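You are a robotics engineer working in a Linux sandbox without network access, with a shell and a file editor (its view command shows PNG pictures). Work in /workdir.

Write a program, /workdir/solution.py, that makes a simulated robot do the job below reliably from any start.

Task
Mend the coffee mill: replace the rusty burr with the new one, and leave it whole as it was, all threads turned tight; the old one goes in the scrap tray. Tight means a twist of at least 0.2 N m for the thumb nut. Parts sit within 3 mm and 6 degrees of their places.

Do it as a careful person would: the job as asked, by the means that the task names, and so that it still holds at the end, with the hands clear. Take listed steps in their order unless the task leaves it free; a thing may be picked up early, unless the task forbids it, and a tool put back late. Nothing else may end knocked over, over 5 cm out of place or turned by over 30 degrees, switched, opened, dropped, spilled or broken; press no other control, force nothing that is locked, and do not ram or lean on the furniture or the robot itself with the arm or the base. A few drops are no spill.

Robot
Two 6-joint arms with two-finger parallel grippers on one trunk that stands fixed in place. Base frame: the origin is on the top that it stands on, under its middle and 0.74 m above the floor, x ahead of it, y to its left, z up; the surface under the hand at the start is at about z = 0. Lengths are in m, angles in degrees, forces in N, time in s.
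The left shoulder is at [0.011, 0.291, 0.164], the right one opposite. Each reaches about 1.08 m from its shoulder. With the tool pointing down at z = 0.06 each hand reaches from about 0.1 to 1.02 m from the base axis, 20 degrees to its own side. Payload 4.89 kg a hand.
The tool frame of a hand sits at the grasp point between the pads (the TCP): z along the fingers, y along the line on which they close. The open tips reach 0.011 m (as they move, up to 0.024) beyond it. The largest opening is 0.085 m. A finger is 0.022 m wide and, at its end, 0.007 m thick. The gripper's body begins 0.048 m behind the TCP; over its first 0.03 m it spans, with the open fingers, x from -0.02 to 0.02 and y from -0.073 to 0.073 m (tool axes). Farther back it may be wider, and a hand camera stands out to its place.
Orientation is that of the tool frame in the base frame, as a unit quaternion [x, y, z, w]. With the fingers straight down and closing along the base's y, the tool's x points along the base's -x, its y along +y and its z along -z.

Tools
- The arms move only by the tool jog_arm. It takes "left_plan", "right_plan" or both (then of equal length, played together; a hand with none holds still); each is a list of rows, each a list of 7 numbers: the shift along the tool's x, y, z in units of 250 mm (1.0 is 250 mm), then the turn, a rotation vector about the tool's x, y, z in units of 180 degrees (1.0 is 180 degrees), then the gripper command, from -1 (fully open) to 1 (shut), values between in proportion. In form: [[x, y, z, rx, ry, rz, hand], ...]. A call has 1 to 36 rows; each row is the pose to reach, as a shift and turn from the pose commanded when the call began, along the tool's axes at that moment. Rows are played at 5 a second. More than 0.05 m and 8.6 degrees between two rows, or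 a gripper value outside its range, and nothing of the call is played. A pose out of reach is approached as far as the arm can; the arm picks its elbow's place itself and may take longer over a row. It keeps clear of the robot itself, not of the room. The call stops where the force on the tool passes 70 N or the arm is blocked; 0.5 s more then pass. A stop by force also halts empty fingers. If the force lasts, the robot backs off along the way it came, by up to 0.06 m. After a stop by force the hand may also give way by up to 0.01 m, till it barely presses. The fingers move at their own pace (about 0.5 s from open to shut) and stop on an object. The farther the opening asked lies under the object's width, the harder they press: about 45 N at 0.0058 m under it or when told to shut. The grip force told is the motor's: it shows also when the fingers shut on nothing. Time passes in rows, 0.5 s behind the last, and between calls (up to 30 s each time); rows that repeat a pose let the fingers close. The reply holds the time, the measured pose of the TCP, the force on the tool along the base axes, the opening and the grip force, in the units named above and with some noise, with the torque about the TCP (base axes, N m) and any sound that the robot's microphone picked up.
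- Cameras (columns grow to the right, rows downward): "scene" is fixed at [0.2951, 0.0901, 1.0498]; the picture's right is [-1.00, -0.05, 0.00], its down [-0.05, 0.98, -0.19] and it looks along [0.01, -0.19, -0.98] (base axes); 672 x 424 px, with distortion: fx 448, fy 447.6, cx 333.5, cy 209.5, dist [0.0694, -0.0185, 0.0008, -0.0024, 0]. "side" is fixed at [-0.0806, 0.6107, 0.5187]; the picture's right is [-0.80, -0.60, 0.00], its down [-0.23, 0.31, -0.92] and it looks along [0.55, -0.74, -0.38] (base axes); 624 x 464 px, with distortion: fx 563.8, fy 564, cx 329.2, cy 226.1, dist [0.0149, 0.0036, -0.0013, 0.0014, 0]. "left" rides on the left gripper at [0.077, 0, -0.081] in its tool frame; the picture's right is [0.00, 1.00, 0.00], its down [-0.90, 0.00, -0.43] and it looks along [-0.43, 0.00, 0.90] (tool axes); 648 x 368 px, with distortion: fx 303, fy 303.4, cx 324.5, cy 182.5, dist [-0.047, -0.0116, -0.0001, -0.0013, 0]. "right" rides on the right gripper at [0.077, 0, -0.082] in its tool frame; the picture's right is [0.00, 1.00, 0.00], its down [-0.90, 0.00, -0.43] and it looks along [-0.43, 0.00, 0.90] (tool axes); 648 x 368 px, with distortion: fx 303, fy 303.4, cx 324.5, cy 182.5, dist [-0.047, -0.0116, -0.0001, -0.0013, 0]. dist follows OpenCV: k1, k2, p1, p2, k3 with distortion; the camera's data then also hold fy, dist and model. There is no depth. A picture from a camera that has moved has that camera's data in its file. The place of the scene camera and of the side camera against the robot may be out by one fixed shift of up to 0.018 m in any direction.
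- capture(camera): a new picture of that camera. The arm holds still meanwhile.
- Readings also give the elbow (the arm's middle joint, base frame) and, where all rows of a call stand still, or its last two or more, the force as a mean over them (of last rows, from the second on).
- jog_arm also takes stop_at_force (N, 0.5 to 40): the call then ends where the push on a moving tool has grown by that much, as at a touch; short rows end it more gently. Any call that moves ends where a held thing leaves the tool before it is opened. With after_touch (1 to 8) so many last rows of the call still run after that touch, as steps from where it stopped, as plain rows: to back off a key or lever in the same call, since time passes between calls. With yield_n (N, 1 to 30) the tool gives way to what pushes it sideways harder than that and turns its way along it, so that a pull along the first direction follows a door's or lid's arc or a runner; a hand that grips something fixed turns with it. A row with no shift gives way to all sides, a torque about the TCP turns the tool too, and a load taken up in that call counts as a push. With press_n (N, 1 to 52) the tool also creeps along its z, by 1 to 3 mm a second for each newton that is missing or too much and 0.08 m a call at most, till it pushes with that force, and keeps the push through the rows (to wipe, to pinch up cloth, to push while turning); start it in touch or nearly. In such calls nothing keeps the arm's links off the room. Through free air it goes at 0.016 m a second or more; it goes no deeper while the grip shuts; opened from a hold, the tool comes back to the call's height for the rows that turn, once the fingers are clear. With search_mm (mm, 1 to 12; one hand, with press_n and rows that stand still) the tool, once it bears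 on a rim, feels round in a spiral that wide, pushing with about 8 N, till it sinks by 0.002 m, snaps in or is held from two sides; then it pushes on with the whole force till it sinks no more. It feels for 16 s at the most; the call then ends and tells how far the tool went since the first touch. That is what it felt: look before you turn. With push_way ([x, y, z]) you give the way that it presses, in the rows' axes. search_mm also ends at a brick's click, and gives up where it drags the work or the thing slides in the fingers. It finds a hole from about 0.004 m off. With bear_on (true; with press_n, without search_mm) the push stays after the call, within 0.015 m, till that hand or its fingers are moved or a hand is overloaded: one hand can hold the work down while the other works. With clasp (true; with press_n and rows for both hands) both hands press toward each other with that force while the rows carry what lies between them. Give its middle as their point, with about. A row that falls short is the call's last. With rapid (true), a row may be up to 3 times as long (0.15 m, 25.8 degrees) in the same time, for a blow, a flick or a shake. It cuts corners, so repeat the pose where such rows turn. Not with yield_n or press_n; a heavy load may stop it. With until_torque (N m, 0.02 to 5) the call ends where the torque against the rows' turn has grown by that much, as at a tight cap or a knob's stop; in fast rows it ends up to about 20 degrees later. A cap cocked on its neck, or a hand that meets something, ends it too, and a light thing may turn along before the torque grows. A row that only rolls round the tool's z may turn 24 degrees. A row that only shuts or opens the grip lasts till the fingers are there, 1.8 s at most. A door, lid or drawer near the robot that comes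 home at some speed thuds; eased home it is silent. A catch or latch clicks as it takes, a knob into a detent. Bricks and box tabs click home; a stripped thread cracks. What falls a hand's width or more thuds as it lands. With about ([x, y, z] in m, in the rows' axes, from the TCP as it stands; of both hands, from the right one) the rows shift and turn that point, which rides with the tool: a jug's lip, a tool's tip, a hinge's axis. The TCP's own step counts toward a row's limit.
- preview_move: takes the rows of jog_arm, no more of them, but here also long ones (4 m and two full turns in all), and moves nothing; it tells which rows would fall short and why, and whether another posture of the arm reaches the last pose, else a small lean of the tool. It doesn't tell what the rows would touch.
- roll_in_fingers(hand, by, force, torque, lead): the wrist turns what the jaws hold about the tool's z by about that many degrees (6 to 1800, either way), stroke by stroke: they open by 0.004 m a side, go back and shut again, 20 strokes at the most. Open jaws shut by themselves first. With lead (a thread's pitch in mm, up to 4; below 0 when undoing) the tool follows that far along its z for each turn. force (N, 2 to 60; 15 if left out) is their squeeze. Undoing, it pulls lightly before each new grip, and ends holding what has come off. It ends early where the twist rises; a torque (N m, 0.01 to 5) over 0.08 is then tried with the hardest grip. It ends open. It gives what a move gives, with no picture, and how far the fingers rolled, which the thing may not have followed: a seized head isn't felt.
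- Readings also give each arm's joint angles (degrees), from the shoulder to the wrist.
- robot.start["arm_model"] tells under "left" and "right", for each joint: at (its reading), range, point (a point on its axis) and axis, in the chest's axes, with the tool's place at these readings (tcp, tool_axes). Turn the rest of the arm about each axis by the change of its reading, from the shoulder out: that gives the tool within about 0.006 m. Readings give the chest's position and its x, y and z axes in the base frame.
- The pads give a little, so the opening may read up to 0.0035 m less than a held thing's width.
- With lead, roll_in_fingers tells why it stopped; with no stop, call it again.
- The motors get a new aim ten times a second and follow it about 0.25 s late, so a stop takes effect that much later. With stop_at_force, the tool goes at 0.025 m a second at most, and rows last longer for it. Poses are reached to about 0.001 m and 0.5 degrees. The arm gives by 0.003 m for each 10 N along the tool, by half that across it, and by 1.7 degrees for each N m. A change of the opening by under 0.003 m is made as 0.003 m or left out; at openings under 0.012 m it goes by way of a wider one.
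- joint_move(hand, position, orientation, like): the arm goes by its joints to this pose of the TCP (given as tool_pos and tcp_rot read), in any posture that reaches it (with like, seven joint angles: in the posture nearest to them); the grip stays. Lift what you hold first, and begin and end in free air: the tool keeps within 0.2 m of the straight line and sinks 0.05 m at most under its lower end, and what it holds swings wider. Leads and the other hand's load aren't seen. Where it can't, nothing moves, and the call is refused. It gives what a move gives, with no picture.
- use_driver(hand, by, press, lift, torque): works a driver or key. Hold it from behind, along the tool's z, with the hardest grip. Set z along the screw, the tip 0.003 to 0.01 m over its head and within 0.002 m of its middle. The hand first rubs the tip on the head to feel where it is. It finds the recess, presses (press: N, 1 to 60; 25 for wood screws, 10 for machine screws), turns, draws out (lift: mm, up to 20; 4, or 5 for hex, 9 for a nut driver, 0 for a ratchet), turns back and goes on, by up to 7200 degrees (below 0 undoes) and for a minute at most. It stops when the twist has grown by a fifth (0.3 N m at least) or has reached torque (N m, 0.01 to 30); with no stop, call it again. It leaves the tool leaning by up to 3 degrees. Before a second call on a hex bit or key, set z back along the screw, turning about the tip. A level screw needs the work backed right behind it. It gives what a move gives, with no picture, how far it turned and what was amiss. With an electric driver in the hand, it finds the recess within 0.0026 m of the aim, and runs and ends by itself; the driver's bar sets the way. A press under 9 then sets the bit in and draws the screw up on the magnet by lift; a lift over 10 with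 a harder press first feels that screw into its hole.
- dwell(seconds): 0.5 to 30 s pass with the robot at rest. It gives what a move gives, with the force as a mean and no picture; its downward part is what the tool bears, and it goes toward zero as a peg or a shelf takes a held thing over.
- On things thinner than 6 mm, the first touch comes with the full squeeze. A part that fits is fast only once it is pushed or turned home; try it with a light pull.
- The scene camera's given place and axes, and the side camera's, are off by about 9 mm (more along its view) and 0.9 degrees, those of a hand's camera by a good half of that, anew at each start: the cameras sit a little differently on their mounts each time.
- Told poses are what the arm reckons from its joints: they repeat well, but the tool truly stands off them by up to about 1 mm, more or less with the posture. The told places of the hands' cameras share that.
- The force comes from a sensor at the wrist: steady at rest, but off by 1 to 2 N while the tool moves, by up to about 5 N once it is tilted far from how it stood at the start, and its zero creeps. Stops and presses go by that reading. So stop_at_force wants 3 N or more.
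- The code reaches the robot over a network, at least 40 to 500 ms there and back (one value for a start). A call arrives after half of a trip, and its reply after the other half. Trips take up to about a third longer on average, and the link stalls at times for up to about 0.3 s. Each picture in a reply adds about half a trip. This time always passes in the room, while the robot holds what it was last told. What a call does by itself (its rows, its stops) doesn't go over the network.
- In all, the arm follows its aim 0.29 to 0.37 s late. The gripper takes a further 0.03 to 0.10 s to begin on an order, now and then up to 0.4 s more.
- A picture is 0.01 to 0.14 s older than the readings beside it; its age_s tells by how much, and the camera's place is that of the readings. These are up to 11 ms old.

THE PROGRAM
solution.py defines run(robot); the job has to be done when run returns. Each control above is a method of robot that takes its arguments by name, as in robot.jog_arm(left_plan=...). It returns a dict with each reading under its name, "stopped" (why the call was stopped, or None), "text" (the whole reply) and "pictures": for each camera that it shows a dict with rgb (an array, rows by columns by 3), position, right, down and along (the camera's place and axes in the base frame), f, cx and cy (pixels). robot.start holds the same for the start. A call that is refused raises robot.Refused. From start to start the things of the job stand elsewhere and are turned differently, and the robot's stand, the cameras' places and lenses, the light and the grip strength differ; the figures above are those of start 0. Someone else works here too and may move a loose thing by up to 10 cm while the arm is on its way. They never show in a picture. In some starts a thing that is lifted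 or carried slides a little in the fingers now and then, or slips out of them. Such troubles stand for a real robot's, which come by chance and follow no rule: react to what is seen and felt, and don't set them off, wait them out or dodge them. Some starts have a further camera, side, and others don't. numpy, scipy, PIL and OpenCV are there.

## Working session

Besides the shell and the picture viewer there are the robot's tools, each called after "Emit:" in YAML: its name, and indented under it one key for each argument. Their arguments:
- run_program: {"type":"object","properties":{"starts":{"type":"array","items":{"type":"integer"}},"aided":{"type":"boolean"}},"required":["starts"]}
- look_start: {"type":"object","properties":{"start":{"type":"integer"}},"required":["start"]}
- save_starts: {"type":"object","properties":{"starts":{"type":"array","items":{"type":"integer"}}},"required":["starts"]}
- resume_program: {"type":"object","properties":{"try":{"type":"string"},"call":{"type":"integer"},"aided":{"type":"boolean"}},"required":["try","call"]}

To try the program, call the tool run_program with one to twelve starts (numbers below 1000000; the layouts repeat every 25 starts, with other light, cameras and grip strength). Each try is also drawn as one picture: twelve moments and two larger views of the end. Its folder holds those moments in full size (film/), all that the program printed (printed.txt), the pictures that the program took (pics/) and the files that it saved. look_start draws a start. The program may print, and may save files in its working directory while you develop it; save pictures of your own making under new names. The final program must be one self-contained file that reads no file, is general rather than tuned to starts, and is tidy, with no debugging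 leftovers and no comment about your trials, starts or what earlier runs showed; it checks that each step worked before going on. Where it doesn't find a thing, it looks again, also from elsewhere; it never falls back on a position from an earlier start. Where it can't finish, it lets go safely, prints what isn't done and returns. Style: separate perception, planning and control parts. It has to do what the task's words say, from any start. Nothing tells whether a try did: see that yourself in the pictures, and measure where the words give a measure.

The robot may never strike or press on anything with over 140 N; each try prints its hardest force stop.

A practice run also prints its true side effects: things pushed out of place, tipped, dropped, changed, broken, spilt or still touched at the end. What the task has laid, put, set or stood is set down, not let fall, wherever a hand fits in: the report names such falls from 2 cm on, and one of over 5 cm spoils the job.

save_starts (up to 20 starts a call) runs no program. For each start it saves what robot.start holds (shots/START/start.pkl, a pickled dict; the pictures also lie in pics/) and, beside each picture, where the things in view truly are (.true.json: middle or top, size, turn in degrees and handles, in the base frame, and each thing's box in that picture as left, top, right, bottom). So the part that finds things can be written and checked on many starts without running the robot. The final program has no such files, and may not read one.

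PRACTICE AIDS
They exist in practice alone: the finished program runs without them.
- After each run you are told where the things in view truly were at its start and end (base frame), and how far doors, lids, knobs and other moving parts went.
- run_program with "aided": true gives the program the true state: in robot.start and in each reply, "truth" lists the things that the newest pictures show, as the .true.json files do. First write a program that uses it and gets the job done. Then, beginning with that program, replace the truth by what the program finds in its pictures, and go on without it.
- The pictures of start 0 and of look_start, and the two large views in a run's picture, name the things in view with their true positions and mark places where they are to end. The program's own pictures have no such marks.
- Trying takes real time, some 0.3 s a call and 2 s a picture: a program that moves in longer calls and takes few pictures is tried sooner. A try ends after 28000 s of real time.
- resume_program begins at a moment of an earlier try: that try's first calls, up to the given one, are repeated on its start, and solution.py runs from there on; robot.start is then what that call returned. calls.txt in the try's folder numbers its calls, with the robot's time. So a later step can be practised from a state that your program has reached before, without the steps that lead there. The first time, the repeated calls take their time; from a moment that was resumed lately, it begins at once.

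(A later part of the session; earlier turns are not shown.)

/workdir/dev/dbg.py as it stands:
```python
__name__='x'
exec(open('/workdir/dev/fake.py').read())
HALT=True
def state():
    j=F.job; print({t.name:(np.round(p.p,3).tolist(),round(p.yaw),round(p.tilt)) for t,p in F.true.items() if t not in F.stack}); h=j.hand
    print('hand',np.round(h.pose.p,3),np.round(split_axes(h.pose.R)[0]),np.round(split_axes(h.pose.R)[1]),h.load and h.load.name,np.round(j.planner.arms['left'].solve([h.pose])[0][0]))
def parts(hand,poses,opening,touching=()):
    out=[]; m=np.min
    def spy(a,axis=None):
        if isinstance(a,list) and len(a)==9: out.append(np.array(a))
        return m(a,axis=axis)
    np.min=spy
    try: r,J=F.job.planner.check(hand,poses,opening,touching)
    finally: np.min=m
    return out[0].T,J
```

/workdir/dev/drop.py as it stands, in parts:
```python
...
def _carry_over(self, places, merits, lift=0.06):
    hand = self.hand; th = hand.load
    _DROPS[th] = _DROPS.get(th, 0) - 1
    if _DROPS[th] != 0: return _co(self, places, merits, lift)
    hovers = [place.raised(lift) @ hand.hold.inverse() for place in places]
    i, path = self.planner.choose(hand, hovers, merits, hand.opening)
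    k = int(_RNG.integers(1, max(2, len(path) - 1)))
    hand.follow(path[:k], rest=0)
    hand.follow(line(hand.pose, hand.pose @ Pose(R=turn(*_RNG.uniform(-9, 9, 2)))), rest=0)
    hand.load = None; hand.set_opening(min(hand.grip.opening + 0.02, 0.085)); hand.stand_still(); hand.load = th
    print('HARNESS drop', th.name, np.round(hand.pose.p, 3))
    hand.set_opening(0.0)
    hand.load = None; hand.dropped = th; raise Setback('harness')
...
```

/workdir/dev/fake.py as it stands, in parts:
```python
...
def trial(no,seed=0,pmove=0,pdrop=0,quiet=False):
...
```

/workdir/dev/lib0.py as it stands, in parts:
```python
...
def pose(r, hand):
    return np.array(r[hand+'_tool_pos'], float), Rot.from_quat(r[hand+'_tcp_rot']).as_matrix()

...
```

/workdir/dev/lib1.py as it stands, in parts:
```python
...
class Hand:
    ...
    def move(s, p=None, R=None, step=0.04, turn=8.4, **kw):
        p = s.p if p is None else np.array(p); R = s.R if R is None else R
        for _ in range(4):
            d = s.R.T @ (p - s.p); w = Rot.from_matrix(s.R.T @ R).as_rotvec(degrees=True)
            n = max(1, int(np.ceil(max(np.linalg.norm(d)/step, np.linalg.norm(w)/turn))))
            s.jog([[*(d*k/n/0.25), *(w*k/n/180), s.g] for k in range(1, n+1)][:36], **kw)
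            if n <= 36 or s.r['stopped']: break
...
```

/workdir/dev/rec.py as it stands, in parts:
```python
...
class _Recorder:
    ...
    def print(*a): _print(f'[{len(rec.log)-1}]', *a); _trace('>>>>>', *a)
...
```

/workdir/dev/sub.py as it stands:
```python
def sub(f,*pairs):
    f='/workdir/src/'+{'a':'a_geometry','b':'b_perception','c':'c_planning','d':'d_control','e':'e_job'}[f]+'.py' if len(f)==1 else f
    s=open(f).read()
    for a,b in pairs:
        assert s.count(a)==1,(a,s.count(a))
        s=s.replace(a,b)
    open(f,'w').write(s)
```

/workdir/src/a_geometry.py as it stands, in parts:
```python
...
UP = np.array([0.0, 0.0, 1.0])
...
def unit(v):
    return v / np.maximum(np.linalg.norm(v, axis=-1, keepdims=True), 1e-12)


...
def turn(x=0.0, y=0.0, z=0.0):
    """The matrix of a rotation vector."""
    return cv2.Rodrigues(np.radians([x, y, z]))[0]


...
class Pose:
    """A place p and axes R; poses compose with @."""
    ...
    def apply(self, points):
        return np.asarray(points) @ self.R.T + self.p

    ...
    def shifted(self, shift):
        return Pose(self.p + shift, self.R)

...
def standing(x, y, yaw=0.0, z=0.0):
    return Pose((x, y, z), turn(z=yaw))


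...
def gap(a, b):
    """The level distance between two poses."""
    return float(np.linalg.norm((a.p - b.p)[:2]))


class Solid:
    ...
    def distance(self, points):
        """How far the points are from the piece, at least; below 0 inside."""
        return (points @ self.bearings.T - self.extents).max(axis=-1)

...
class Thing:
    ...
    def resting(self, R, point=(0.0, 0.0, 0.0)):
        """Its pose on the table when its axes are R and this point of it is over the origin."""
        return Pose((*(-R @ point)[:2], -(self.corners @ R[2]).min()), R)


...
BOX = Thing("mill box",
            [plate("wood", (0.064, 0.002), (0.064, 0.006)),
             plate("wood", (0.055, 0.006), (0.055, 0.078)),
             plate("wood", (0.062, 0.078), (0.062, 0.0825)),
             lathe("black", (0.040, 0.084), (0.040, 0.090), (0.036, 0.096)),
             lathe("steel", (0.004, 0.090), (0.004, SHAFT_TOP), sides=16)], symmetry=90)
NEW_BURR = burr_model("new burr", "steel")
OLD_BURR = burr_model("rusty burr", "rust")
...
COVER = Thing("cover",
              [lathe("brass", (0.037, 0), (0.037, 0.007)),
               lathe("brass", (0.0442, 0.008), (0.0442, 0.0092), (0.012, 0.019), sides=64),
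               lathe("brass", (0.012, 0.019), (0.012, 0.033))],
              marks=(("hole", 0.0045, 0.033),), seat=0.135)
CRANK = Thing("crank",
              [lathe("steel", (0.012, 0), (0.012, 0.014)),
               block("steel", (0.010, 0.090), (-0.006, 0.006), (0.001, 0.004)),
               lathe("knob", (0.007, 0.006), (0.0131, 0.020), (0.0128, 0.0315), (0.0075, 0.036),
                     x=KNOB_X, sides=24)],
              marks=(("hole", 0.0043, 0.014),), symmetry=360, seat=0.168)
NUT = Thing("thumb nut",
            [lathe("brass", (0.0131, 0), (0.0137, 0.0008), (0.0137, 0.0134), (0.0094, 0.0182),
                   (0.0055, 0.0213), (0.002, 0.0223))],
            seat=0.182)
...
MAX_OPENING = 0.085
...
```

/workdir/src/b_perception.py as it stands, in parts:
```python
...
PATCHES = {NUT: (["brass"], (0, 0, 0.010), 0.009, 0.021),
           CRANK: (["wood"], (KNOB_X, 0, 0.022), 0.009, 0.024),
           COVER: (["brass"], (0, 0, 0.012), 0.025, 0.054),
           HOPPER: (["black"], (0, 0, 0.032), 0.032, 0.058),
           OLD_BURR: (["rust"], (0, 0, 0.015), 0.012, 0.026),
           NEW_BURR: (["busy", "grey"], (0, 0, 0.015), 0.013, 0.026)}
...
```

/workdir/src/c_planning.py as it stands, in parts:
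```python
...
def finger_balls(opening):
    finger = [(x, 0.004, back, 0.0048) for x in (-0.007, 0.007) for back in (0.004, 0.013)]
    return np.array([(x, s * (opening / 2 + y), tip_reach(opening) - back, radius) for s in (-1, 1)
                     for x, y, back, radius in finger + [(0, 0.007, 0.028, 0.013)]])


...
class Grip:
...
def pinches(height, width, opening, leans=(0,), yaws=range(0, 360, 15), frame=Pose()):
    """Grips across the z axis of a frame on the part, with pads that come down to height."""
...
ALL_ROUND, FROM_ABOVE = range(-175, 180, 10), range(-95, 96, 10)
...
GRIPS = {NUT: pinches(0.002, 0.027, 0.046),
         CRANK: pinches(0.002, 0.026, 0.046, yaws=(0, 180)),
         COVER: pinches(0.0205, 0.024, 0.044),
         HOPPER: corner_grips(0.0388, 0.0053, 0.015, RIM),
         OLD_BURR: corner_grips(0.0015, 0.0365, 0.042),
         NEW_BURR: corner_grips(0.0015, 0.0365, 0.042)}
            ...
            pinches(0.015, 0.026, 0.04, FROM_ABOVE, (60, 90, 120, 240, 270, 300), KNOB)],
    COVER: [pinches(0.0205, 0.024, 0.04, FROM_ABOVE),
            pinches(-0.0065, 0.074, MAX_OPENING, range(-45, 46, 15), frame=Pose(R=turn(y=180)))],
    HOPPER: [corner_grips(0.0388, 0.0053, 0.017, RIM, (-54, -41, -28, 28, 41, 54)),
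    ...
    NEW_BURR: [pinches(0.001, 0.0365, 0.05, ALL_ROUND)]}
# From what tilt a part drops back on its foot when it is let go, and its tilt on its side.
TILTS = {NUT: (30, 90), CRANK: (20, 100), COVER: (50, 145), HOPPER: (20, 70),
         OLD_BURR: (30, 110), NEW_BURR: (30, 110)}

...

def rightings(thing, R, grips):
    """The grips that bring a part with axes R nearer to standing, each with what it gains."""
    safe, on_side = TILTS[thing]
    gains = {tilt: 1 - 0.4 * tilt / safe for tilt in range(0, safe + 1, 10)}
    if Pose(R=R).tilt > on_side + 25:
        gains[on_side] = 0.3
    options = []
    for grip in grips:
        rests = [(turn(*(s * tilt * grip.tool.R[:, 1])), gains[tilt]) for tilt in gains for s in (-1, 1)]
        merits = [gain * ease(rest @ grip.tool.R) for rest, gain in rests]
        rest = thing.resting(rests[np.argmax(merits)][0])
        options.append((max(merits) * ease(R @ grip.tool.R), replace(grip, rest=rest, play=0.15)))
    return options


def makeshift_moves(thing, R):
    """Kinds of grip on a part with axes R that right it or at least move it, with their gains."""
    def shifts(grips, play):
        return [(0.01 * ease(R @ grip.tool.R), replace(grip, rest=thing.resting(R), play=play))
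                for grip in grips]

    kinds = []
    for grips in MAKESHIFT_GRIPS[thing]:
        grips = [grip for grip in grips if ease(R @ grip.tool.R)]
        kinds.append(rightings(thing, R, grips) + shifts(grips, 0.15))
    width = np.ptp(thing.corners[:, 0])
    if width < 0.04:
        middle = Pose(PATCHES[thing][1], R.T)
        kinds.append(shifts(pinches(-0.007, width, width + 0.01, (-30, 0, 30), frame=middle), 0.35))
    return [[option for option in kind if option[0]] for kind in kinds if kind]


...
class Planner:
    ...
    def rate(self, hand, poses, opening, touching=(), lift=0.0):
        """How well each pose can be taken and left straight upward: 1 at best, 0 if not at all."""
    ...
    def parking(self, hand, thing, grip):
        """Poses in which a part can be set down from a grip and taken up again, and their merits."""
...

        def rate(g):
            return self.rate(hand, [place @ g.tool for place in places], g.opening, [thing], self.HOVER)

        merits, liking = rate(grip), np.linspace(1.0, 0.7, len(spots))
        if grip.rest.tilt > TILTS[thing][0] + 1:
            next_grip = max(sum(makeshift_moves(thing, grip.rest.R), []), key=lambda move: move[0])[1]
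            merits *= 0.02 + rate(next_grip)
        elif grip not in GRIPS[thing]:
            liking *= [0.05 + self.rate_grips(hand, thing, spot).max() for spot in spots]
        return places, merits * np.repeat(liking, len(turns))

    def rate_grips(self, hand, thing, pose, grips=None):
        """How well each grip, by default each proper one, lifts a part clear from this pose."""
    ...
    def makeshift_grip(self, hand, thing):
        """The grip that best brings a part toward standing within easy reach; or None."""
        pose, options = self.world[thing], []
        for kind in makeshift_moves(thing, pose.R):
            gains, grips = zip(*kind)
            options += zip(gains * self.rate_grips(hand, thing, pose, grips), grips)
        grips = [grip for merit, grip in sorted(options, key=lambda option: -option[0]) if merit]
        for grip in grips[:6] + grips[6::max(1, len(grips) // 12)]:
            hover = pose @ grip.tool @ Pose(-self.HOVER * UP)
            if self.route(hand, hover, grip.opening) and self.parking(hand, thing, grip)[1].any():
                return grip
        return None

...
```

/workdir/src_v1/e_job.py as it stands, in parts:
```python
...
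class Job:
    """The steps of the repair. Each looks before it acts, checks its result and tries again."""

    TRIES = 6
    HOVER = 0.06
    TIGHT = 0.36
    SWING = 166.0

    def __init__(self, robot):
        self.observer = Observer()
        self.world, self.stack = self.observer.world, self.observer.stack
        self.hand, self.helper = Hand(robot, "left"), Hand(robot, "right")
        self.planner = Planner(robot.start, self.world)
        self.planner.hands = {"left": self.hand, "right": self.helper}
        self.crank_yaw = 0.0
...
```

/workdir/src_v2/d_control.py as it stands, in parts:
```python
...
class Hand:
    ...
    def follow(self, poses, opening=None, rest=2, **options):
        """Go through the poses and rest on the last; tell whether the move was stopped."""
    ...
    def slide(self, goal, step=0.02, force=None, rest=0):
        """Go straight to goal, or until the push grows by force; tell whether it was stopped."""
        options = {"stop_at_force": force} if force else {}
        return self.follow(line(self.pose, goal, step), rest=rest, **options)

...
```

```bash
cd /workdir && cat > /tmp/s.py <<'E'
exec(open('/workdir/dev/sub.py').read())
sub('c',("""HOPPER: (20, 70),
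         OLD_BURR: (30, 110), NEW_BURR: (30, 110)}""","""HOPPER: (20, 95),
         OLD_BURR: (30, 120), NEW_BURR: (30, 120)}"""),
("# From what tilt a part drops back on its foot when it is let go, and its tilt on its side.","# The tilts from which a part that is let go tips on to its foot, and on to its side."))
E
python3 /tmp/s.py; export OMP_NUM_THREADS=1 OPENBLAS_NUM_THREADS=1; (timeout 560 python3 dev/fake.py "range(0,25)" "[0]" 0 0 q > /tmp/f1.txt 2>&1) & (timeout 560 python3 dev/fake.py "range(0,25)" "[0]" 0.01 0.012 > /tmp/f2.txt 2>&1); wait; cut -c1-330 /tmp/f1.txt /tmp/f2.txt
```

```text
25 of 25
0 0 OK calls 271 pics 107 rows 2458 16s least (0.0124, 'scrap_old_burr/leave/let_go') ['drop hopper [0.48 0.06 0.03] t70', 'drop hopper [0.52 0.04 0.03] t70', 'drop new burr [ 0.38 -0.09  0.09] t0', 'drop hopper [0.43 0.05 0.03] t70', 'drop hopper [ 0.22 -0.19  0.03] t70', 'drop hopper [ 0.19 -0.15  0.  ] t0', 'drop hopper [ 0.3
1 100 OK calls 242 pics 87 rows 2186 16s least (0.0122, 'scrap_old_burr/leave/let_go') ['drop crank [ 0.25 -0.27  0.02] t102', 'move mill box [ 0.3  -0.21]', 'drop new burr [ 0.34 -0.32  0.02] t118', 'drop new burr [ 0.28 -0.34  0.02] t118', 'drop hopper [ 0.3  -0.21  0.09] t0']
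2 200 FAIL the cover cannot be brought into a proper grip @attempt/put_on/bring_over_shaft/fetch calls 316 pics 111 rows 2799 40s least (0.007, 'scrap_old_burr/fetch/free_and_take/take/pick') ['~the mill box has moved.', 'drop hopper [ 0.29 -0.14  0.09] t0', '~the hopper slipped from the fingers.', 'drop cover [ 0.15 -0.04  0.03
3 300 FAIL the cover cannot be stood on the table @attempt/set_aside calls 263 pics 83 rows 2307 21s least (0.0263, 'set_aside/park/leave/take_stock/hunt/shows/look_round/go_to_best') ['~the cover slipped from the fingers.', 'drop cover [0.34 0.18 0.03] t144', '~the cover slipped from the fingers.', 'drop cover [0.35 0.19 0.03] 
4 400 FAIL the cover cannot be stood on the table @attempt/set_aside calls 226 pics 76 rows 1877 30s least (0.026, 'set_aside/free_and_take/take/pick') ['drop crank [ 0.5  -0.01  0.  ] t0', '~the crank slipped from the fingers.', 'drop cover [0.2  0.05 0.03] t144', '~the cover slipped from the fingers.', 'drop cover [0.19 0.01 0
5 500 OK calls 166 pics 52 rows 1466 5s least (0.0124, 'scrap_old_burr/leave/let_go') ['drop hopper [ 0.38 -0.01  0.09] t0']
6 600 OK calls 216 pics 69 rows 1988 14s least (0.0125, 'scrap_old_burr/leave/let_go') ['drop hopper [0.39 0.26 0.05] t180', 'drop hopper [0.37 0.22 0.03] t70', 'drop rusty burr [ 0.29 -0.14  0.09] t0', 'drop hopper [0.42 0.23 0.03] t70']
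7 700 OK calls 199 pics 74 rows 1788 8s least (0.0117, 'scrap_old_burr/fetch/free_and_take/take/pick/reach_round') ['drop crank [ 0.46 -0.19  0.  ] t0', 'drop hopper [ 0.36 -0.08  0.09] t0', 'drop rusty burr [0.32 0.38 0.  ] t0', 'drop new burr [ 0.36 -0.08  0.09] t0']
8 800 OK calls 218 pics 72 rows 1908 12s least (0.0122, 'put_on/bring_over_shaft/fetch/free_and_take/take/pick/reach_round') ['drop cover [ 0.24 -0.25  0.14] t0', 'drop new burr [ 0.27 -0.05  0.02] t90', 'drop hopper [ 0.23 -0.15  0.03] t70', 'drop hopper [ 0.24 -0.25  0.09] t0']
9 900 OK calls 204 pics 72 rows 1806 9s least (0.0125, 'scrap_old_burr/leave/let_go') ['drop cover [ 0.39 -0.04  0.14] t0', 'drop rusty burr [0.49 0.05 0.  ] t0', 'drop hopper [ 0.52 -0.12  0.03] t70']
10 1000 OK calls 302 pics 98 rows 2648 28s least (0.0124, 'scrap_old_burr/leave/let_go') ['drop cover [ 0.34 -0.21  0.03] t144', 'drop cover [ 0.34 -0.2   0.  ] t0', 'drop new burr [ 0.18 -0.12  0.09] t0', 'drop thumb nut [ 0.38 -0.08  0.02] t135', 'drop thumb nut [ 0.31 -0.01  0.01] t90', 'drop thumb nut [ 0.27 -0.05  0.02] t13
11 1100 OK calls 191 pics 66 rows 1689 7s least (0.0125, 'scrap_old_burr/leave/let_go') ['drop hopper [ 0.2  -0.18  0.09] t0', 'drop hopper [ 0.2  -0.18  0.09] t0', 'move mill box [ 0.26 -0.11]', 'drop cover [ 0.26 -0.11  0.14] t0', 'drop thumb nut [ 0.2  -0.01  0.  ] t0']
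12 1200 OK calls 267 pics 103 rows 2455 20s least (0.0123, 'scrap_old_burr/leave/let_go') ['drop hopper [ 0.44 -0.13  0.09] t0', 'drop hopper [ 0.33 -0.06  0.03] t70', 'drop hopper [0.42 0.07 0.03] t70', 'drop hopper [0.35 0.07 0.03] t70', 'drop hopper [ 0.44 -0.13  0.09] t0', 'drop thumb nut [ 0.4  -0.04  0.01] t90', 'drop thum
13 1300 OK calls 168 pics 53 rows 1492 6s least (0.0124, 'scrap_old_burr/leave/let_go') ['drop crank [0.32 0.15 0.  ] t0', 'drop new burr [ 0.15 -0.06  0.09] t0']
14 1400 OK calls 159 pics 47 rows 1372 4s least (0.0124, 'scrap_old_burr/leave/let_go') []
15 1500 FAIL the cover cannot be stood on the table @attempt/set_aside calls 163 pics 51 rows 1387 22s least (0.0293, 'set_aside/free_and_take/take/pick/reach_round/go_to_best') ['drop cover [0.29 0.06 0.03] t144', '~the cover slipped from the fingers.', 'Stopped: the cover cannot be stood on the table. Not done: take the co']
16 1600 OK calls 200 pics 65 rows 1704 10s least (0.0123, 'scrap_old_burr/leave/let_go') ['drop thumb nut [ 0.2  -0.02  0.02] t135', 'move crank [ 0.17 -0.21]', 'drop crank [ 0.18 -0.14  0.  ] t0']
17 1700 OK calls 169 pics 53 rows 1516 5s least (0.0124, 'scrap_old_burr/leave/let_go') ['drop hopper [ 0.25 -0.06  0.09] t0', 'move mill box [0.24 0.03]']
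18 1800 OK calls 405 pics 150 rows 3635 36s least (0.0074, 'scrap_old_burr/fetch/free_and_take/take/pick/reach_round') ['drop cover [0.35 0.03 0.  ] t0', 'drop rusty burr [ 0.28 -0.24  0.09] t0', 'drop rusty burr [0.21 0.34 0.02] t90', 'drop rusty burr [0.26 0.12 0.02] t118', 'drop rusty burr [0.22 0.08 0.02] t118', 'drop new bu
19 1900 OK calls 199 pics 67 rows 1790 9s least (0.0095, 'scrap_old_burr/fetch/free_and_take/take/pick') ['drop thumb nut [0.31 0.   0.01] t90', 'drop rusty burr [0.24 0.33 0.02] t90', 'drop hopper [ 0.3  -0.13  0.09] t0']
20 2000 OK calls 217 pics 71 rows 1907 12s least (0.0, 'scrap_old_burr/fetch/free_and_take/take/pick/reach_round') ['~the rusty burr slipped from the fingers.', 'drop rusty burr [0.19 0.27 0.02] t90', '~the rusty burr slipped from the fingers.', 'drop rusty burr [0.15 0.09 0.02] t90', '~the rusty burr slipped from the fingers.',
21 2100 OK calls 183 pics 62 rows 1632 5s least (0.0125, 'scrap_old_burr/leave/let_go') ['drop hopper [ 0.35 -0.08  0.09] t0', 'drop crank [0.46 0.05 0.  ] t0', 'drop crank [ 0.35 -0.08  0.17] t0']
22 2200 FAIL the cover cannot be brought into a proper grip @attempt/put_on/bring_over_shaft/fetch calls 219 pics 76 rows 1890 25s least (0.0124, 'scrap_old_burr/leave/let_go') ['drop hopper [ 0.21 -0.08  0.09] t0', '~the hopper slipped from the fingers.', 'move mill box [ 0.29 -0.12]', 'drop cover [ 0.2  -0.04  0.03] t144', '~t
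23 2300 OK calls 276 pics 92 rows 2398 22s least (0.0126, 'scrap_old_burr/leave/let_go') ['drop crank [ 0.24 -0.19  0.17] t0', 'drop crank [0.45 0.04 0.02] t102', 'drop crank [0.46 0.15 0.02] t102', 'drop cover [0.48 0.13 0.03] t144', 'drop cover [0.48 0.13 0.  ] t0', 'drop cover [ 0.24 -0.19  0.14] t0', 'move mill box [ 0.23 -0
24 2400 FAIL no grip reaches the crank @attempt/put_on/bring_over_shaft/fetch/free_and_take/take calls 330 pics 136 rows 3276 41s least (0.0094, 'put_on/bring_over_shaft/fetch/free_and_take/take/pick/reach_round') ['~the crank slipped from the fingers.', 'drop crank [0.39 0.08 0.02] t102', '~the crank slipped from the fingers.',
19 of 25
```

```bash
cd /workdir && cat > /tmp/t.py <<'E'
exec(open('/workdir/dev/dbg.py').read())
trial(15,1500,0.01,0.012); state(); j=F.job; h=j.hand; pl=j.planner; th=COVER; P=j.world[th]
k=makeshift_moves(th,P.R)[0]; k.sort(key=lambda o:-o[0])
for g,grip in k[:12]:
    a=np.degrees(np.arcsin(np.clip((P.R@grip.tool.R)[2],-1,1))); r,J=parts(h,[P@grip.tool],grip.opening,[th])
    print(round(g,2),a.round(),np.round(r[0],3),J[0].round(),grip.rest.tilt, pl.parking(h,th,grip)[1].max().round(2))
print(); trial(24,2400,0.01,0.012); state()
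E
python3 /tmp/t.py | cut -c1-400
```

```text
15 1500 FAIL the cover cannot be stood on the table @attempt/set_aside calls 161 pics 51 rows 1379 24s least (0.0293, 'set_aside/free_and_take/take/pick/reach_round/go_to_best') ['drop cover [0.29 0.06 0.03] t144', '~the cover slipped from the fingers.']
{'mill box': ([0.241, -0.047, 0.0], -93, 0), 'new burr': ([0.344, -0.399, 0.0], 130, 0), 'scrap tray': ([0.36, 0.23, 0.0], -90, 0), 'leaflet': ([0.694, -0.194, 0.0], 5, 0), 'thumb nut': ([0.41, -0.06, 0.0], 100, 0), 'crank': ([0.41, 0.06, 0.0], -45, 0), 'cover': ([0.29, 0.09, 0.034], 54, 144)}
hand [0.283 0.078 0.16 ] 60.0 [-0.  0. -0.] None [ 38.  -8. 126. 118.  90.  98.]
0.16 [ 59.   0. -31.] [ 0.038  0.001  0.082 -1.     0.015  0.169  0.143  0.147  0.35 ] [ -0.  18. 137. 111.  46.  35.] 50.0 1.02
0.12 [ 69.   0. -21.] [ 0.008 -0.01   0.074 -1.     0.007  0.171  0.161  0.149  0.337] [ -3.  25. 133. 100.  43.  24.] 50.0 1.02
0.12 [ 59.  -9. -30.] [ 0.034  0.002  0.11  -1.     0.008  0.173  0.076  0.152  0.413] [ -6.  15. 149. 128.  38.  37.] 50.0 1.03
0.12 [ 59.   9. -30.] [ 0.034 -0.001  0.065 -1.     0.008  0.167  0.197  0.142  0.296] [  6.  24. 125.  97.  54.  35.] 50.0 1.02
0.1 [ 49.   0. -41.] [ 0.065  0.008  0.092 -1.     0.022  0.168  0.129  0.144  0.367] [  3.  13. 139. 120.  50.  46.] 49.999999999999986 0.96
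0.09 [ 68.  -9. -20.] [ 0.004 -0.013  0.106 -1.    -0.     0.176  0.103  0.154  0.398] [ -9.  22. 144. 113.  35.  22.] 50.0 1.02
0.09 [ 68.   9. -20.] [ 0.011 -0.013  0.057 -1.    -0.     0.168  0.208  0.144  0.285] [  4.  30. 122.  88.  51.  26.] 50.0 1.03
0.08 [ 49.  -9. -40.] [ 0.061  0.014  0.12  -1.     0.015  0.171  0.06   0.149  0.43 ] [ -2.  10. 151. 140.  43.  50.] 50.0 0.96
0.08 [ 49.   9. -40.] [ 0.061  0.007  0.075 -1.     0.015  0.167  0.186  0.138  0.313] [  9.  19. 127. 105.  58.  43.] 50.0 0.96
0.07 [ 58. -17. -26.] [ 0.023 -0.     0.119 -1.    -0.001  0.18  -0.001  0.157  0.462] [-13.  21. 161. 154.  30.  39.] 49.999999999999986 1.03
0.07 [ 58.  17. -26.] [ 0.037  0.003  0.067 -1.    -0.001  0.168  0.234  0.135  0.255] [ 12.  31. 113.  84.  61.  34.] 50.00000000000001 1.03
0.06 [-49.  -0. -41.] [ 0.065 -0.036  0.092 -1.    -0.014  0.168  0.129  0.144  0.367] [   3.   13.  139.  120.   50. -134.] 49.999999999999986 1.03

24 2400 FAIL no grip reaches the crank @attempt/put_on/bring_over_shaft/fetch/free_and_take/take calls 328 pics 136 rows 3270 48s least (0.0094, 'put_on/bring_over_shaft/fetch/free_and_take/take/pick/reach_round') ['drop crank [0.34 0.17 0.02] t102', '~the crank slipped from the fingers.', 'drop crank [0.39 0.08 0.02] t102', '~the crank slipped from the fingers.', 'drop crank [0.38 0.05 0.02] t102
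{'mill box': ([0.274, -0.146, 0.0], -114, 0), 'scrap tray': ([0.21, 0.23, 0.0], -90, 0), 'leaflet': ([0.52, -0.152, 0.0], 10, 0), 'thumb nut': ([0.23, 0.03, 0.0], 80, 0), 'rusty burr': ([0.21, 0.229, 0.004], -165, 0), 'crank': ([0.342, -0.086, 0.019], 135, 102)}
hand [ 0.293 -0.068  0.231] -20.0 [-0.  0.  0.] None [ 50.   7. 100. 107.  90.  30.]
```

```bash
cd /workdir && cat > /tmp/s.py <<'E'
exec(open('/workdir/dev/sub.py').read())
sub('c',("""    COVER: [pinches(0.0205, 0.024, 0.04, FROM_ABOVE),
            pinches(-0.0065, 0.074, MAX_OPENING, range(-45, 46, 15), frame""","""    COVER: [pinches(0.0205, 0.024, 0.04, range(-45, 46, 15)),
            pinches(-0.0065, 0.074, MAX_OPENING, range(-75, 76, 10), frame"""))
E
python3 /tmp/s.py; cat > /tmp/t.py <<'E'
exec(open('/workdir/dev/dbg.py').read())
trial(24,0,0,0); j=F.job; h=j.hand; pl=j.planner; th=CRANK; W=j.world
j.stack.remove(NUT); j.stack.remove(CRANK); W[NUT]=standing(0.23,0.03)
for s in (102,-102):
    P=W[th]=Pose((0.342,-0.086,0.019),turn(z=135)@turn(x=s)); P.p[2]=CRANK.resting(P.R).p[2]; print(P.p)
    for k in makeshift_moves(th,P.R):
        k.sort(key=lambda o:-o[0])
        for g,grip in k[:3]+k[len(k)//2:len(k)//2+3]:
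            a=np.degrees(np.arcsin(np.clip((P.R@grip.tool.R)[2],-1,1))); r,J=parts(h,[P@grip.tool],grip.opening,[th])
            print(round(g,3),a.round(),np.round(r[0],3),J[0].round(),round(grip.rest.tilt))
        print()
E
python3 /tmp/t.py | cut -c1-200; grep "pick/set_opening" runs/016_start25/trace.txt | cut -c1-30,100-260 | sed -n 3,6p
```

```text
24 0 OK calls 158 pics 47 rows 1413 7s least (0.0125, 'scrap_old_burr/leave/let_go') []
[ 0.342  -0.086   0.0192]
0.007 [  5. -12. -77.] [ 0.066 -0.011  0.02   1.     0.04   0.178  0.248  0.118  0.211] [ 41.  26. 107. 127.  78.  -5.] 102
0.007 [ 34. -12. -53.] [-0.023 -0.016 -0.003  1.     0.027  0.158  0.263  0.114  0.11 ] [43. 42. 79. 85. 81. -9.] 102
0.007 [ -5. -12. -77.] [ 0.065 -0.01   0.026  1.     0.04   0.171  0.228  0.119  0.244] [ 41.  23. 115. 142.  78.  -3.] 102
0.005 [-24. -12. -62.] [ 0.067 -0.001  0.033  1.     0.033  0.129  0.181  0.119  0.292] [ 41.  23. 129. 178.  77.   1.] 102
0.005 [-24.  12. -62.] [ 0.003 -0.015  0.004  1.     0.033  0.166  0.263  0.116  0.143] [ 42.  36.  88.  98.  80. 172.] 102
0.004 [ 53. -12. -34.] [-0.048 -0.022 -0.017  1.     0.015  0.143  0.259  0.109  0.053] [ 44.  56.  57.  58.  84. -10.] 102

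0.262 [-27.   0. -63.] [0.063 0.01  0.152 1.    0.039 0.181 0.186 0.133 0.244] [  30.   16.  127.  136.   64. -106.] 20
0.259 [ 57.  -0. -33.] [0.014 0.004 0.154 1.    0.022 0.17  0.196 0.151 0.168] [ 19.  25. 124. 115.  41.  48.] 20
0.247 [ 47.  -0. -43.] [0.01  0.015 0.154 1.    0.029 0.173 0.188 0.146 0.189] [ 22.  21. 126. 124.  48.  58.] 20
0.008 [ 47.  -0. -43.] [0.01  0.015 0.154 1.    0.029 0.173 0.188 0.146 0.189] [ 22.  21. 126. 124.  48.  58.] 102
0.007 [-27.   0. -63.] [0.063 0.01  0.152 1.    0.039 0.181 0.186 0.133 0.244] [  30.   16.  127.  136.   64. -106.] 102
0.006 [ 57.  -0. -33.] [0.014 0.004 0.154 1.    0.022 0.17  0.196 0.151 0.168] [ 19.  25. 124. 115.  41.  48.] 102

[ 0.342  -0.086   0.0192]
0.007 [-15. -12. -71.] [ 0.015 -0.04  -0.074  1.     0.038  0.137  0.264  0.094  0.228] [  53.   33.   92.  109.  100. -169.] 102
0.007 [ -5. -12. -77.] [-0.001 -0.039 -0.068  1.     0.038  0.139  0.257  0.092  0.261] [  53.   29.  101.  123.  101. -171.] 102
0.007 [  5. -12. -77.] [-0.005 -0.036 -0.062  1.     0.038  0.136  0.243  0.09   0.277] [  54.   26.  109.  139.  103. -172.] 102
0.005 [-24.  12. -62.] [ 0.015 -0.03  -0.051  1.     0.037  0.062  0.205  0.087  0.324] [ 55.  26. 123. 172. 105.   4.] 102
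0.005 [-24. -12. -62.] [ 0.023 -0.034 -0.08   1.     0.037  0.136  0.263  0.096  0.194] [  52.   38.   83.   95.   98. -169.] 102
0.004 [ 53. -12. -34.] [ 0.02  -0.021 -0.034  1.     0.024  0.026  0.145  0.087  0.335] [ 55.  42. 134. 230. 105. 176.] 102

0.262 [-27.   0. -63.] [ 0.006 -0.025 -0.004  1.     0.039  0.08   0.235  0.074  0.365] [ 64.  25. 112. 128. 115. 111.] 20
0.259 [ 57.  -0. -33.] [ 0.01  -0.038 -0.036  1.     0.022  0.06   0.258 -0.011  0.399] [ 73.  38. 100. 101. 138. -46.] 20
0.247 [ 47.  -0. -43.] [ 0.018 -0.033 -0.029  1.     0.029  0.061  0.251  0.004  0.396] [ 71.  33. 104. 112. 131. -55.] 20
0.008 [ 47.  -0. -43.] [ 0.018 -0.033 -0.029  1.     0.029  0.061  0.251  0.004  0.396] [ 71.  33. 104. 112. 131. -55.] 102
0.007 [-27.   0. -63.] [ 0.006 -0.025 -0.004  1.     0.039  0.08   0.235  0.074  0.365] [ 64.  25. 112. 128. 115. 111.] 102
0.006 [ 57.  -0. -33.] [ 0.01  -0.038 -0.036  1.     0.022  0.06   0.258 -0.011  0.399] [ 73.  38. 100. 101. 138. -46.] 102

90 set_aside/take/pick/set_ope5 g 34.7 q6 -142.9
107 set_aside/take/pick/set_op0.0749 g 34.4 q6 -91.8
123 set_aside/take/pick/set_op 0.0756 g 34.7 q6 76.5
139 set_aside/take/pick/set_op 0.0745 g 34.7 q6 -85.8
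```

```bash
cd /workdir && cat > /tmp/s.py <<'E'
exec(open('/workdir/dev/sub.py').read())
sub('c',("""    width = np.ptp(thing.corners[:, 0])
    if width < 0.04:
        middle = Pose(PATCHES[thing][1], R.T)
        kinds.append(shifts(pinches(-0.007, width, width + 0.01, (-30, 0, 30), frame=middle), 0.35))
""","""    if thing in LUMPS:
        width, middle = LUMPS[thing], Pose(PATCHES[thing][1], R.T)
        grips = pinches(-0.007, width, width + 0.014, range(-40, 41, 20), frame=middle)
        kinds.append(shifts([grip for grip in grips if goes_round(thing, grip)], 0.35))
"""),
("""def rightings(""",'''def goes_round(thing, grip):
    """Tell whether the open fingers are clear of the part."""
    balls = finger_balls(grip.opening)
    centres = grip.tool.apply(balls[:, :3])
    return all(np.all(solid.distance(centres) > balls[:, 3]) for solid in thing.solids)


def rightings('''),
("""# The tilts from which""","""# The size of a part, or of the crank's knob, that is small enough to be gripped from any side.
LUMPS = {NUT: 0.027, CRANK: 0.032, OLD_BURR: 0.036, NEW_BURR: 0.036}
# The tilts from which"""))
E
python3 /tmp/s.py; export OMP_NUM_THREADS=1 OPENBLAS_NUM_THREADS=1; (timeout 570 python3 dev/fake.py "range(0,25)" "[1]" 0.01 0.012 q > /tmp/f1.txt 2>&1) & (timeout 570 python3 dev/fake.py "range(0,25)" "[0]" 0.01 0.012 q > /tmp/f2.txt 2>&1); wait; cut -c1-700 /tmp/f1.txt /tmp/f2.txt
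```

```text
10 1001 OK calls 297 pics 111 rows 2799 27s least (0.0005, 'take_stock/rise') ['drop rusty burr [0.33 0.23 0.  ] t0', '~the rusty burr slipped from the fingers.', '~the rusty burr did not show where it was expected.', 'drop hopper [ 0.18 -0.12  0.09] t0', '~the hopper slipped from the fingers.', 'drop crank [ 0.23 -0.01  0.02] t102', '~the crank slipped from the fingers.', 'The mill is mended.']
20 2001 OK calls 418 pics 156 rows 3753 57s least (-0.0111, 'put_on/bring_over_shaft/fetch/park/leave') ['~the crank slipped from the fingers.', 'drop crank [0.34 0.19 0.02] t102', '~the crank slipped from the fingers.', 'drop crank [ 0.22 -0.    0.  ] t0', '~the crank slipped from the fingers.', 'drop crank [0.42 0.16 0.  ] t0', '~the crank slipped from the fingers.', 'The mill is mended.']
25 of 25
20 2000 OK calls 217 pics 71 rows 1907 13s least (0.0, 'scrap_old_burr/fetch/free_and_take/take/pick/reach_round') ['~the rusty burr slipped from the fingers.', 'drop rusty burr [0.19 0.27 0.02] t90', '~the rusty burr slipped from the fingers.', 'drop rusty burr [0.15 0.09 0.02] t90', '~the rusty burr slipped from the fingers.', 'drop hopper [0.34 0.03 0.  ] t0', '~the hopper slipped from the fingers.', 'The mill is mended.']
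24 2400 FAIL the crank slipped from the fingers @attempt/put_on/bring_over_shaft/fetch/park/carry_over/go_to_best/follow/jog calls 351 pics 142 rows 3504 50s least (0.0094, 'put_on/bring_over_shaft/fetch/free_and_take/take/pick/reach_round') ['drop crank [0.38 0.05 0.02] t102', '~the crank slipped from the fingers.', 'drop crank [ 0.34 -0.09  0.02] t102', '~the crank slipped from the fingers.', 'drop crank [ 0.38 -0.13  0.02] t102', '~the crank slipped from the fingers.', 'drop crank [0.34 0.19 0.02] t102', 'Stopped: the crank slipped from the fingers. Not done: put the crank o']
24 of 25
```

```bash
cd /workdir && cat > /tmp/s.py <<'E'
exec(open('/workdir/dev/sub.py').read())
sub('c',("""        def rate(g):
            return self.rate(hand, [place @ g.tool for place in places], g.opening, [thing], self.HOVER)

        merits, liking = rate(grip), np.linspace(1.0, 0.7, len(spots))
        if grip.rest.tilt > TILTS[thing][0] + 1:
            next_grip = max(sum(makeshift_moves(thing, grip.rest.R), []), key=lambda move: move[0])[1]
            merits *= 0.02 + rate(next_grip)
        elif grip not in GRIPS[thing]:
            liking *= [0.05 + self.rate_grips(hand, thing, spot).max() for spot in spots]
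        return places, merits * np.repeat(liking, len(turns))
""","""        def rate(tool, lift=self.HOVER):
            return self.rate(hand, [place @ tool for place in places], grip.opening, [thing], lift)

        merits = rate(grip.tool) * np.repeat(np.linspace(1.0, 0.7, len(spots)), len(turns))
        if grip in GRIPS[thing]:
            return places, merits
        if grip.rest.tilt > TILTS[thing][0] + 1:
            moves = sum(makeshift_moves(thing, grip.rest.R), [])
            next_time = rate(max(moves, key=lambda move: move[0])[1].tool)
        else:
            next_time = np.repeat([self.rate_grips(hand, thing, a).max() for a in spots], len(turns))
        return places, merits * rate(grip.tool @ self.BACK_OFF, 0.0) * (0.03 + next_time)
"""),
("            hover = pose @ grip.tool @ Pose(-self.HOVER * UP)\n","            hover = pose @ grip.tool @ self.BACK_OFF\n"),
("""    HOVER = 0.06
""","""    HOVER = 0.06
    BACK_OFF = Pose(-HOVER * UP)
"""))
sub('/workdir/dev/drop.py',("""    hand.follow(path[:k], rest=0)
""","""    if gap(hand.pose @ hand.hold, self.world[BOX]) < 0.01 and _RNG.random() < 0.35:
        d = unit((path[-1].p - hand.pose.p) * [1, 1, 0]); hand.slide(hand.pose.shifted(d * _RNG.uniform(0.008, 0.05)))
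    else: hand.follow(path[:k], rest=0)
"""))
E
python3 /tmp/s.py; dev/build.sh src/e_job.py dev/rec.py dev/drop.py; python3 dev/fake.py "[20]" "[1]" 0.01 0.012 | cut -c1-200
```

```text
2173 solution.py
20 2001 OK calls 396 pics 145 rows 3618 57s least (0.0105, 'put_on/bring_over_shaft/fetch/park/leave/let_go') ['drop crank [0.45 0.18 0.02] t102', 'drop crank [0.38 0.16 0.  ] t0', 'drop hopper [ 0.4 
1 of 1
```

Emit:
run_program:
  starts: [25,26,27,31,34,35]
  aided: true

```text
start 25: the program ran to its end; ended at 809 s after 350 calls; force stops 0; side effects: none; picture: runs/018_start25/film.png
truly, at the start (base frame, m): coffee mill box middle [0.381, -0.091, 0.096], turned -53.0 degrees; new burr middle [0.244, -0.097, 0.014], turned -157.0 degrees; mill hopper middle [0.381, -0.091, 0.116], turned -53.0 degrees; hopper cover middle [0.381, -0.091, 0.152], turned -53.0 degrees; mill crank middle [0.406, -0.125, 0.186], turned -53.0 degrees; thumb nut middle [0.381, -0.091, 0.193], turned -53.0 degrees; scrap tray top [0.31, 0.18, 0.004], turned -90.0 degrees; leaflet middle [0.611, -0.25, 0.133], turned -97.0 degrees; scrap tray middle [0.31, 0.18, 0.011], turned -90.0 degrees
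truly, at the end (base frame, m): coffee mill box middle [0.381, -0.092, 0.096], turned -53.0 degrees; new burr middle [0.381, -0.092, 0.104], turned -149.0 degrees; mill hopper middle [0.381, -0.093, 0.116], turned -50.0 degrees; hopper cover middle [0.381, -0.092, 0.151], turned 133.0 degrees; mill crank middle [0.406, -0.125, 0.186], turned -52.0 degrees; thumb nut middle [0.381, -0.092, 0.193], turned -13.0 degrees; rusty burr middle [0.309, 0.182, 0.018], turned 116.0 degrees; scrap tray top [0.309, 0.183, 0.004], turned -91.0 degrees; scrap tray middle [0.309, 0.183, 0.011], turned -91.0 degrees
[73] HARNESS drop cover [ 0.388 -0.049  0.259]
[74] Trying again: the cover slipped from the fingers.
[131] HARNESS drop rusty burr [ 0.373 -0.084  0.24 ]
[132] Trying again: the rusty burr slipped from the fingers.
[274] HARNESS drop thumb nut [0.5   0.028 0.163]
[275] Trying again: the thumb nut slipped from the fingers.
[346] Trying again: the arm was stopped on its way.
[348] The mill is mended.

start 26: the program ran to its end; ended at 719 s after 323 calls; force stops 0; side effects: lapmill cover was dropped, not set down; lapmill nut was dropped, not set down; lapmill burr was dropped, not set down; picture: runs/018_start26/film.png
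truly, at the start (base frame, m): coffee mill box middle [0.386, -0.182, 0.096], turned -52.0 degrees; new burr middle [0.336, -0.321, 0.014], turned 129.0 degrees; mill hopper middle [0.386, -0.182, 0.116], turned -52.0 degrees; hopper cover middle [0.386, -0.182, 0.152], turned -52.0 degrees; mill crank middle [0.412, -0.215, 0.186], turned -52.0 degrees; thumb nut middle [0.386, -0.182, 0.193], turned -52.0 degrees; scrap tray top [0.36, 0.13, 0.004], turned -90.0 degrees; leaflet middle [0.687, -0.252, 0.133], turned -84.0 degrees; scrap tray middle [0.36, 0.13, 0.011], turned -90.0 degrees
truly, at the end (base frame, m): coffee mill box middle [0.386, -0.182, 0.096], turned -52.0 degrees; new burr middle [0.387, -0.182, 0.104], turned 134.0 degrees; mill hopper middle [0.387, -0.183, 0.116], turned -54.0 degrees; hopper cover middle [0.387, -0.182, 0.151], turned -170.0 degrees; mill crank middle [0.412, -0.214, 0.186], turned -52.0 degrees; thumb nut middle [0.386, -0.182, 0.193], turned -33.0 degrees; rusty burr middle [0.361, 0.13, 0.018], turned -90.0 degrees; scrap tray top [0.36, 0.13, 0.004], turned -90.0 degrees; scrap tray middle [0.36, 0.13, 0.011], turned -90.0 degrees
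[42] HARNESS drop thumb nut [ 0.26 -0.06  0.24]
[43] Trying again: the thumb nut slipped from the fingers.
[75] Trying again: the cover slipped from the fingers.
[124] HARNESS drop new burr [ 0.355 -0.25   0.239]
[125] Trying again: the new burr slipped from the fingers.
[183] HARNESS drop cover [ 0.276 -0.165  0.33 ]
[184] Trying again: the cover slipped from the fingers.
[208] Trying again: the cover slipped from the fingers.
[319] Trying again: the arm was stopped on its way.
[321] The mill is mended.

start 27: the program ran to its end; ended at 878 s after 309 calls; force stops 0; side effects: lapmill hopper was dropped, not set down; lapmill crank was dropped, not set down; lapmill nut was dropped, not set down; picture: runs/018_start27/film.png
truly, at the start (base frame, m): coffee mill box middle [0.316, -0.086, 0.096], turned -110.0 degrees; new burr middle [0.214, -0.231, 0.014], turned 68.0 degrees; mill hopper middle [0.316, -0.086, 0.116], turned -110.0 degrees; hopper cover middle [0.316, -0.086, 0.152], turned -110.0 degrees; mill crank middle [0.301, -0.125, 0.186], turned -110.0 degrees; thumb nut middle [0.316, -0.086, 0.193], turned -110.0 degrees; scrap tray top [0.21, 0.23, 0.004], turned -90.0 degrees; leaflet middle [0.538, -0.214, 0.133], turned -83.0 degrees
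truly, at the end (base frame, m): coffee mill box middle [0.316, -0.085, 0.096], turned -110.0 degrees; new burr middle [0.316, -0.085, 0.104], turned 77.0 degrees; mill hopper middle [0.316, -0.085, 0.116], turned 44.0 degrees; hopper cover middle [0.316, -0.086, 0.151], turned -105.0 degrees; mill crank middle [0.302, -0.125, 0.186], turned -110.0 degrees; thumb nut middle [0.316, -0.085, 0.193], turned -110.0 degrees; rusty burr middle [0.208, 0.231, 0.018], turned 165.0 degrees; scrap tray top [0.21, 0.23, 0.004], turned -90.0 degrees; scrap tray middle [0.21, 0.23, 0.011], turned -90.0 degrees
[42] HARNESS drop thumb nut [ 0.282 -0.028  0.24 ]
[43] Trying again: the thumb nut slipped from the fingers.
[54] Trying again: the thumb nut did not show where it was expected.
[90] HARNESS drop crank [ 0.309 -0.069  0.24 ]
[91] Trying again: the crank slipped from the fingers.
[168] HARNESS drop hopper [0.153 0.015 0.278]
[169] Trying again: the hopper slipped from the fingers.
[305] Trying again: the arm was stopped on its way.
[307] The mill is mended.

start 31: the program ran to its end; ended at 1796 s after 453 calls; force stops 0; side effects: lapmill burr old was dropped, not set down; lapmill crank was dropped, not set down; lapmill hopper was dropped, not set down; picture: runs/018_start31/film.png
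truly, at the start (base frame, m): coffee mill box middle [0.29, -0.137, 0.096], turned -119.0 degrees; new burr middle [0.192, -0.359, 0.014], turned 125.0 degrees; mill hopper middle [0.29, -0.137, 0.116], turned -119.0 degrees; hopper cover middle [0.29, -0.137, 0.152], turned -119.0 degrees; mill crank middle [0.27, -0.174, 0.186], turned -119.0 degrees; thumb nut middle [0.29, -0.137, 0.193], turned -119.0 degrees; scrap tray top [0.26, 0.18, 0.004], turned -90.0 degrees; leaflet middle [0.526, -0.069, 0.133], turned -81.0 degrees
truly, at the end (base frame, m): coffee mill box middle [0.29, -0.137, 0.096], turned -119.0 degrees; new burr middle [0.291, -0.137, 0.104], turned 124.0 degrees; mill hopper middle [0.291, -0.137, 0.116], turned 172.0 degrees; hopper cover middle [0.29, -0.138, 0.152], turned -119.0 degrees; mill crank middle [0.228, 0.083, 0.018], turned -84.0 degrees; thumb nut middle [0.289, 0.032, 0.011], turned 57.0 degrees; rusty burr middle [0.26, 0.181, 0.018], turned -141.0 degrees; scrap tray top [0.26, 0.18, 0.004], turned -90.0 degrees; scrap tray middle [0.26, 0.18, 0.011], turned -90.0 degrees; leaflet middle [0.526, -0.069, 0.133], turned -81.0 degrees
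[88] HARNESS drop hopper [ 0.341 -0.105  0.33 ]
[89] Trying again: the hopper slipped from the fingers.
[149] HARNESS drop rusty burr [ 0.281 -0.089  0.24 ]
[150] Trying again: the rusty burr slipped from the fingers.
[169] Trying again: the rusty burr slipped from the fingers.
[286] HARNESS drop crank [0.199 0.031 0.239]
[287] Trying again: the crank slipped from the fingers.
[371] Trying again: the crank could not be reached: the fingers met something.
[451] Stopped: the crank is nowhere to be seen. Not done: put the crank on; turn the thumb nut tight; look the work over.

start 34: the program ran to its end; ended at 681 s after 289 calls; force stops 0; side effects: none; picture: runs/018_start34/film.png
truly, at the start (base frame, m): coffee mill box middle [0.388, -0.038, 0.096], turned -98.0 degrees; new burr middle [0.273, -0.163, 0.014], turned 156.0 degrees; mill hopper middle [0.388, -0.038, 0.116], turned -98.0 degrees; hopper cover middle [0.388, -0.038, 0.152], turned -98.0 degrees; mill crank middle [0.383, -0.08, 0.186], turned -98.0 degrees; thumb nut middle [0.388, -0.038, 0.193], turned -98.0 degrees; scrap tray top [0.31, 0.23, 0.004], turned -90.0 degrees; leaflet middle [0.632, -0.115, 0.133], turned -99.0 degrees
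truly, at the end (base frame, m): coffee mill box middle [0.387, -0.038, 0.096], turned -97.0 degrees; new burr middle [0.386, -0.038, 0.104], turned 140.0 degrees; mill hopper middle [0.386, -0.037, 0.116], turned -97.0 degrees; hopper cover middle [0.386, -0.039, 0.151], turned -97.0 degrees; mill crank middle [0.381, -0.079, 0.186], turned -99.0 degrees; thumb nut middle [0.387, -0.038, 0.193], turned -55.0 degrees; rusty burr middle [0.309, 0.231, 0.018], turned -165.0 degrees; scrap tray top [0.31, 0.23, 0.004], turned -90.0 degrees; scrap tray middle [0.31, 0.23, 0.011], turned -90.0 degrees
[42] HARNESS drop thumb nut [0.47  0.12  0.201]
[43] Trying again: the thumb nut slipped from the fingers.
[86] HARNESS drop crank [ 0.359 -0.026  0.239]
[87] Trying again: the crank slipped from the fingers.
[179] HARNESS drop new burr [ 0.271 -0.169  0.125]
[180] Trying again: the new burr slipped from the fingers.
[285] Trying again: the arm was stopped on its way.
[287] The mill is mended.

start 35: the program ran to its end; ended at 607 s after 268 calls; force stops 0; side effects: none; picture: runs/018_start35/film.png
truly, at the start (base frame, m): coffee mill box middle [0.184, -0.124, 0.096], turned -53.0 degrees; new burr middle [0.264, 0.097, 0.014], turned 113.0 degrees; mill hopper middle [0.184, -0.124, 0.116], turned -53.0 degrees; hopper cover middle [0.184, -0.124, 0.152], turned -53.0 degrees; mill crank middle [0.209, -0.157, 0.186], turned -53.0 degrees; thumb nut middle [0.184, -0.124, 0.193], turned -53.0 degrees; scrap tray top [0.36, 0.38, 0.004], turned -90.0 degrees; leaflet middle [0.545, 0.06, 0.133], turned -97.0 degrees
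truly, at the end (base frame, m): coffee mill box middle [0.188, -0.12, 0.096], turned -57.0 degrees; new burr middle [0.189, -0.12, 0.104], turned 138.0 degrees; mill hopper middle [0.189, -0.119, 0.116], turned 12.0 degrees; hopper cover middle [0.189, -0.12, 0.151], turned 23.0 degrees; mill crank middle [0.211, -0.154, 0.186], turned -56.0 degrees; thumb nut middle [0.188, -0.12, 0.193], turned -69.0 degrees; rusty burr middle [0.36, 0.38, 0.018], turned 59.0 degrees; scrap tray top [0.36, 0.38, 0.004], turned -90.0 degrees; scrap tray middle [0.36, 0.38, 0.011], turned -90.0 degrees
[87] HARNESS drop hopper [0.325 0.157 0.33 ]
[88] Trying again: the hopper slipped from the fingers.
[128] HARNESS drop new burr [0.259 0.089 0.12 ]
[129] Trying again: the new burr slipped from the fingers.
[180] HARNESS drop cover [ 0.291 -0.     0.217]
[181] Trying again: the cover slipped from the fingers.
[264] Trying again: the arm was stopped on its way.
[266] The mill is mended.
```

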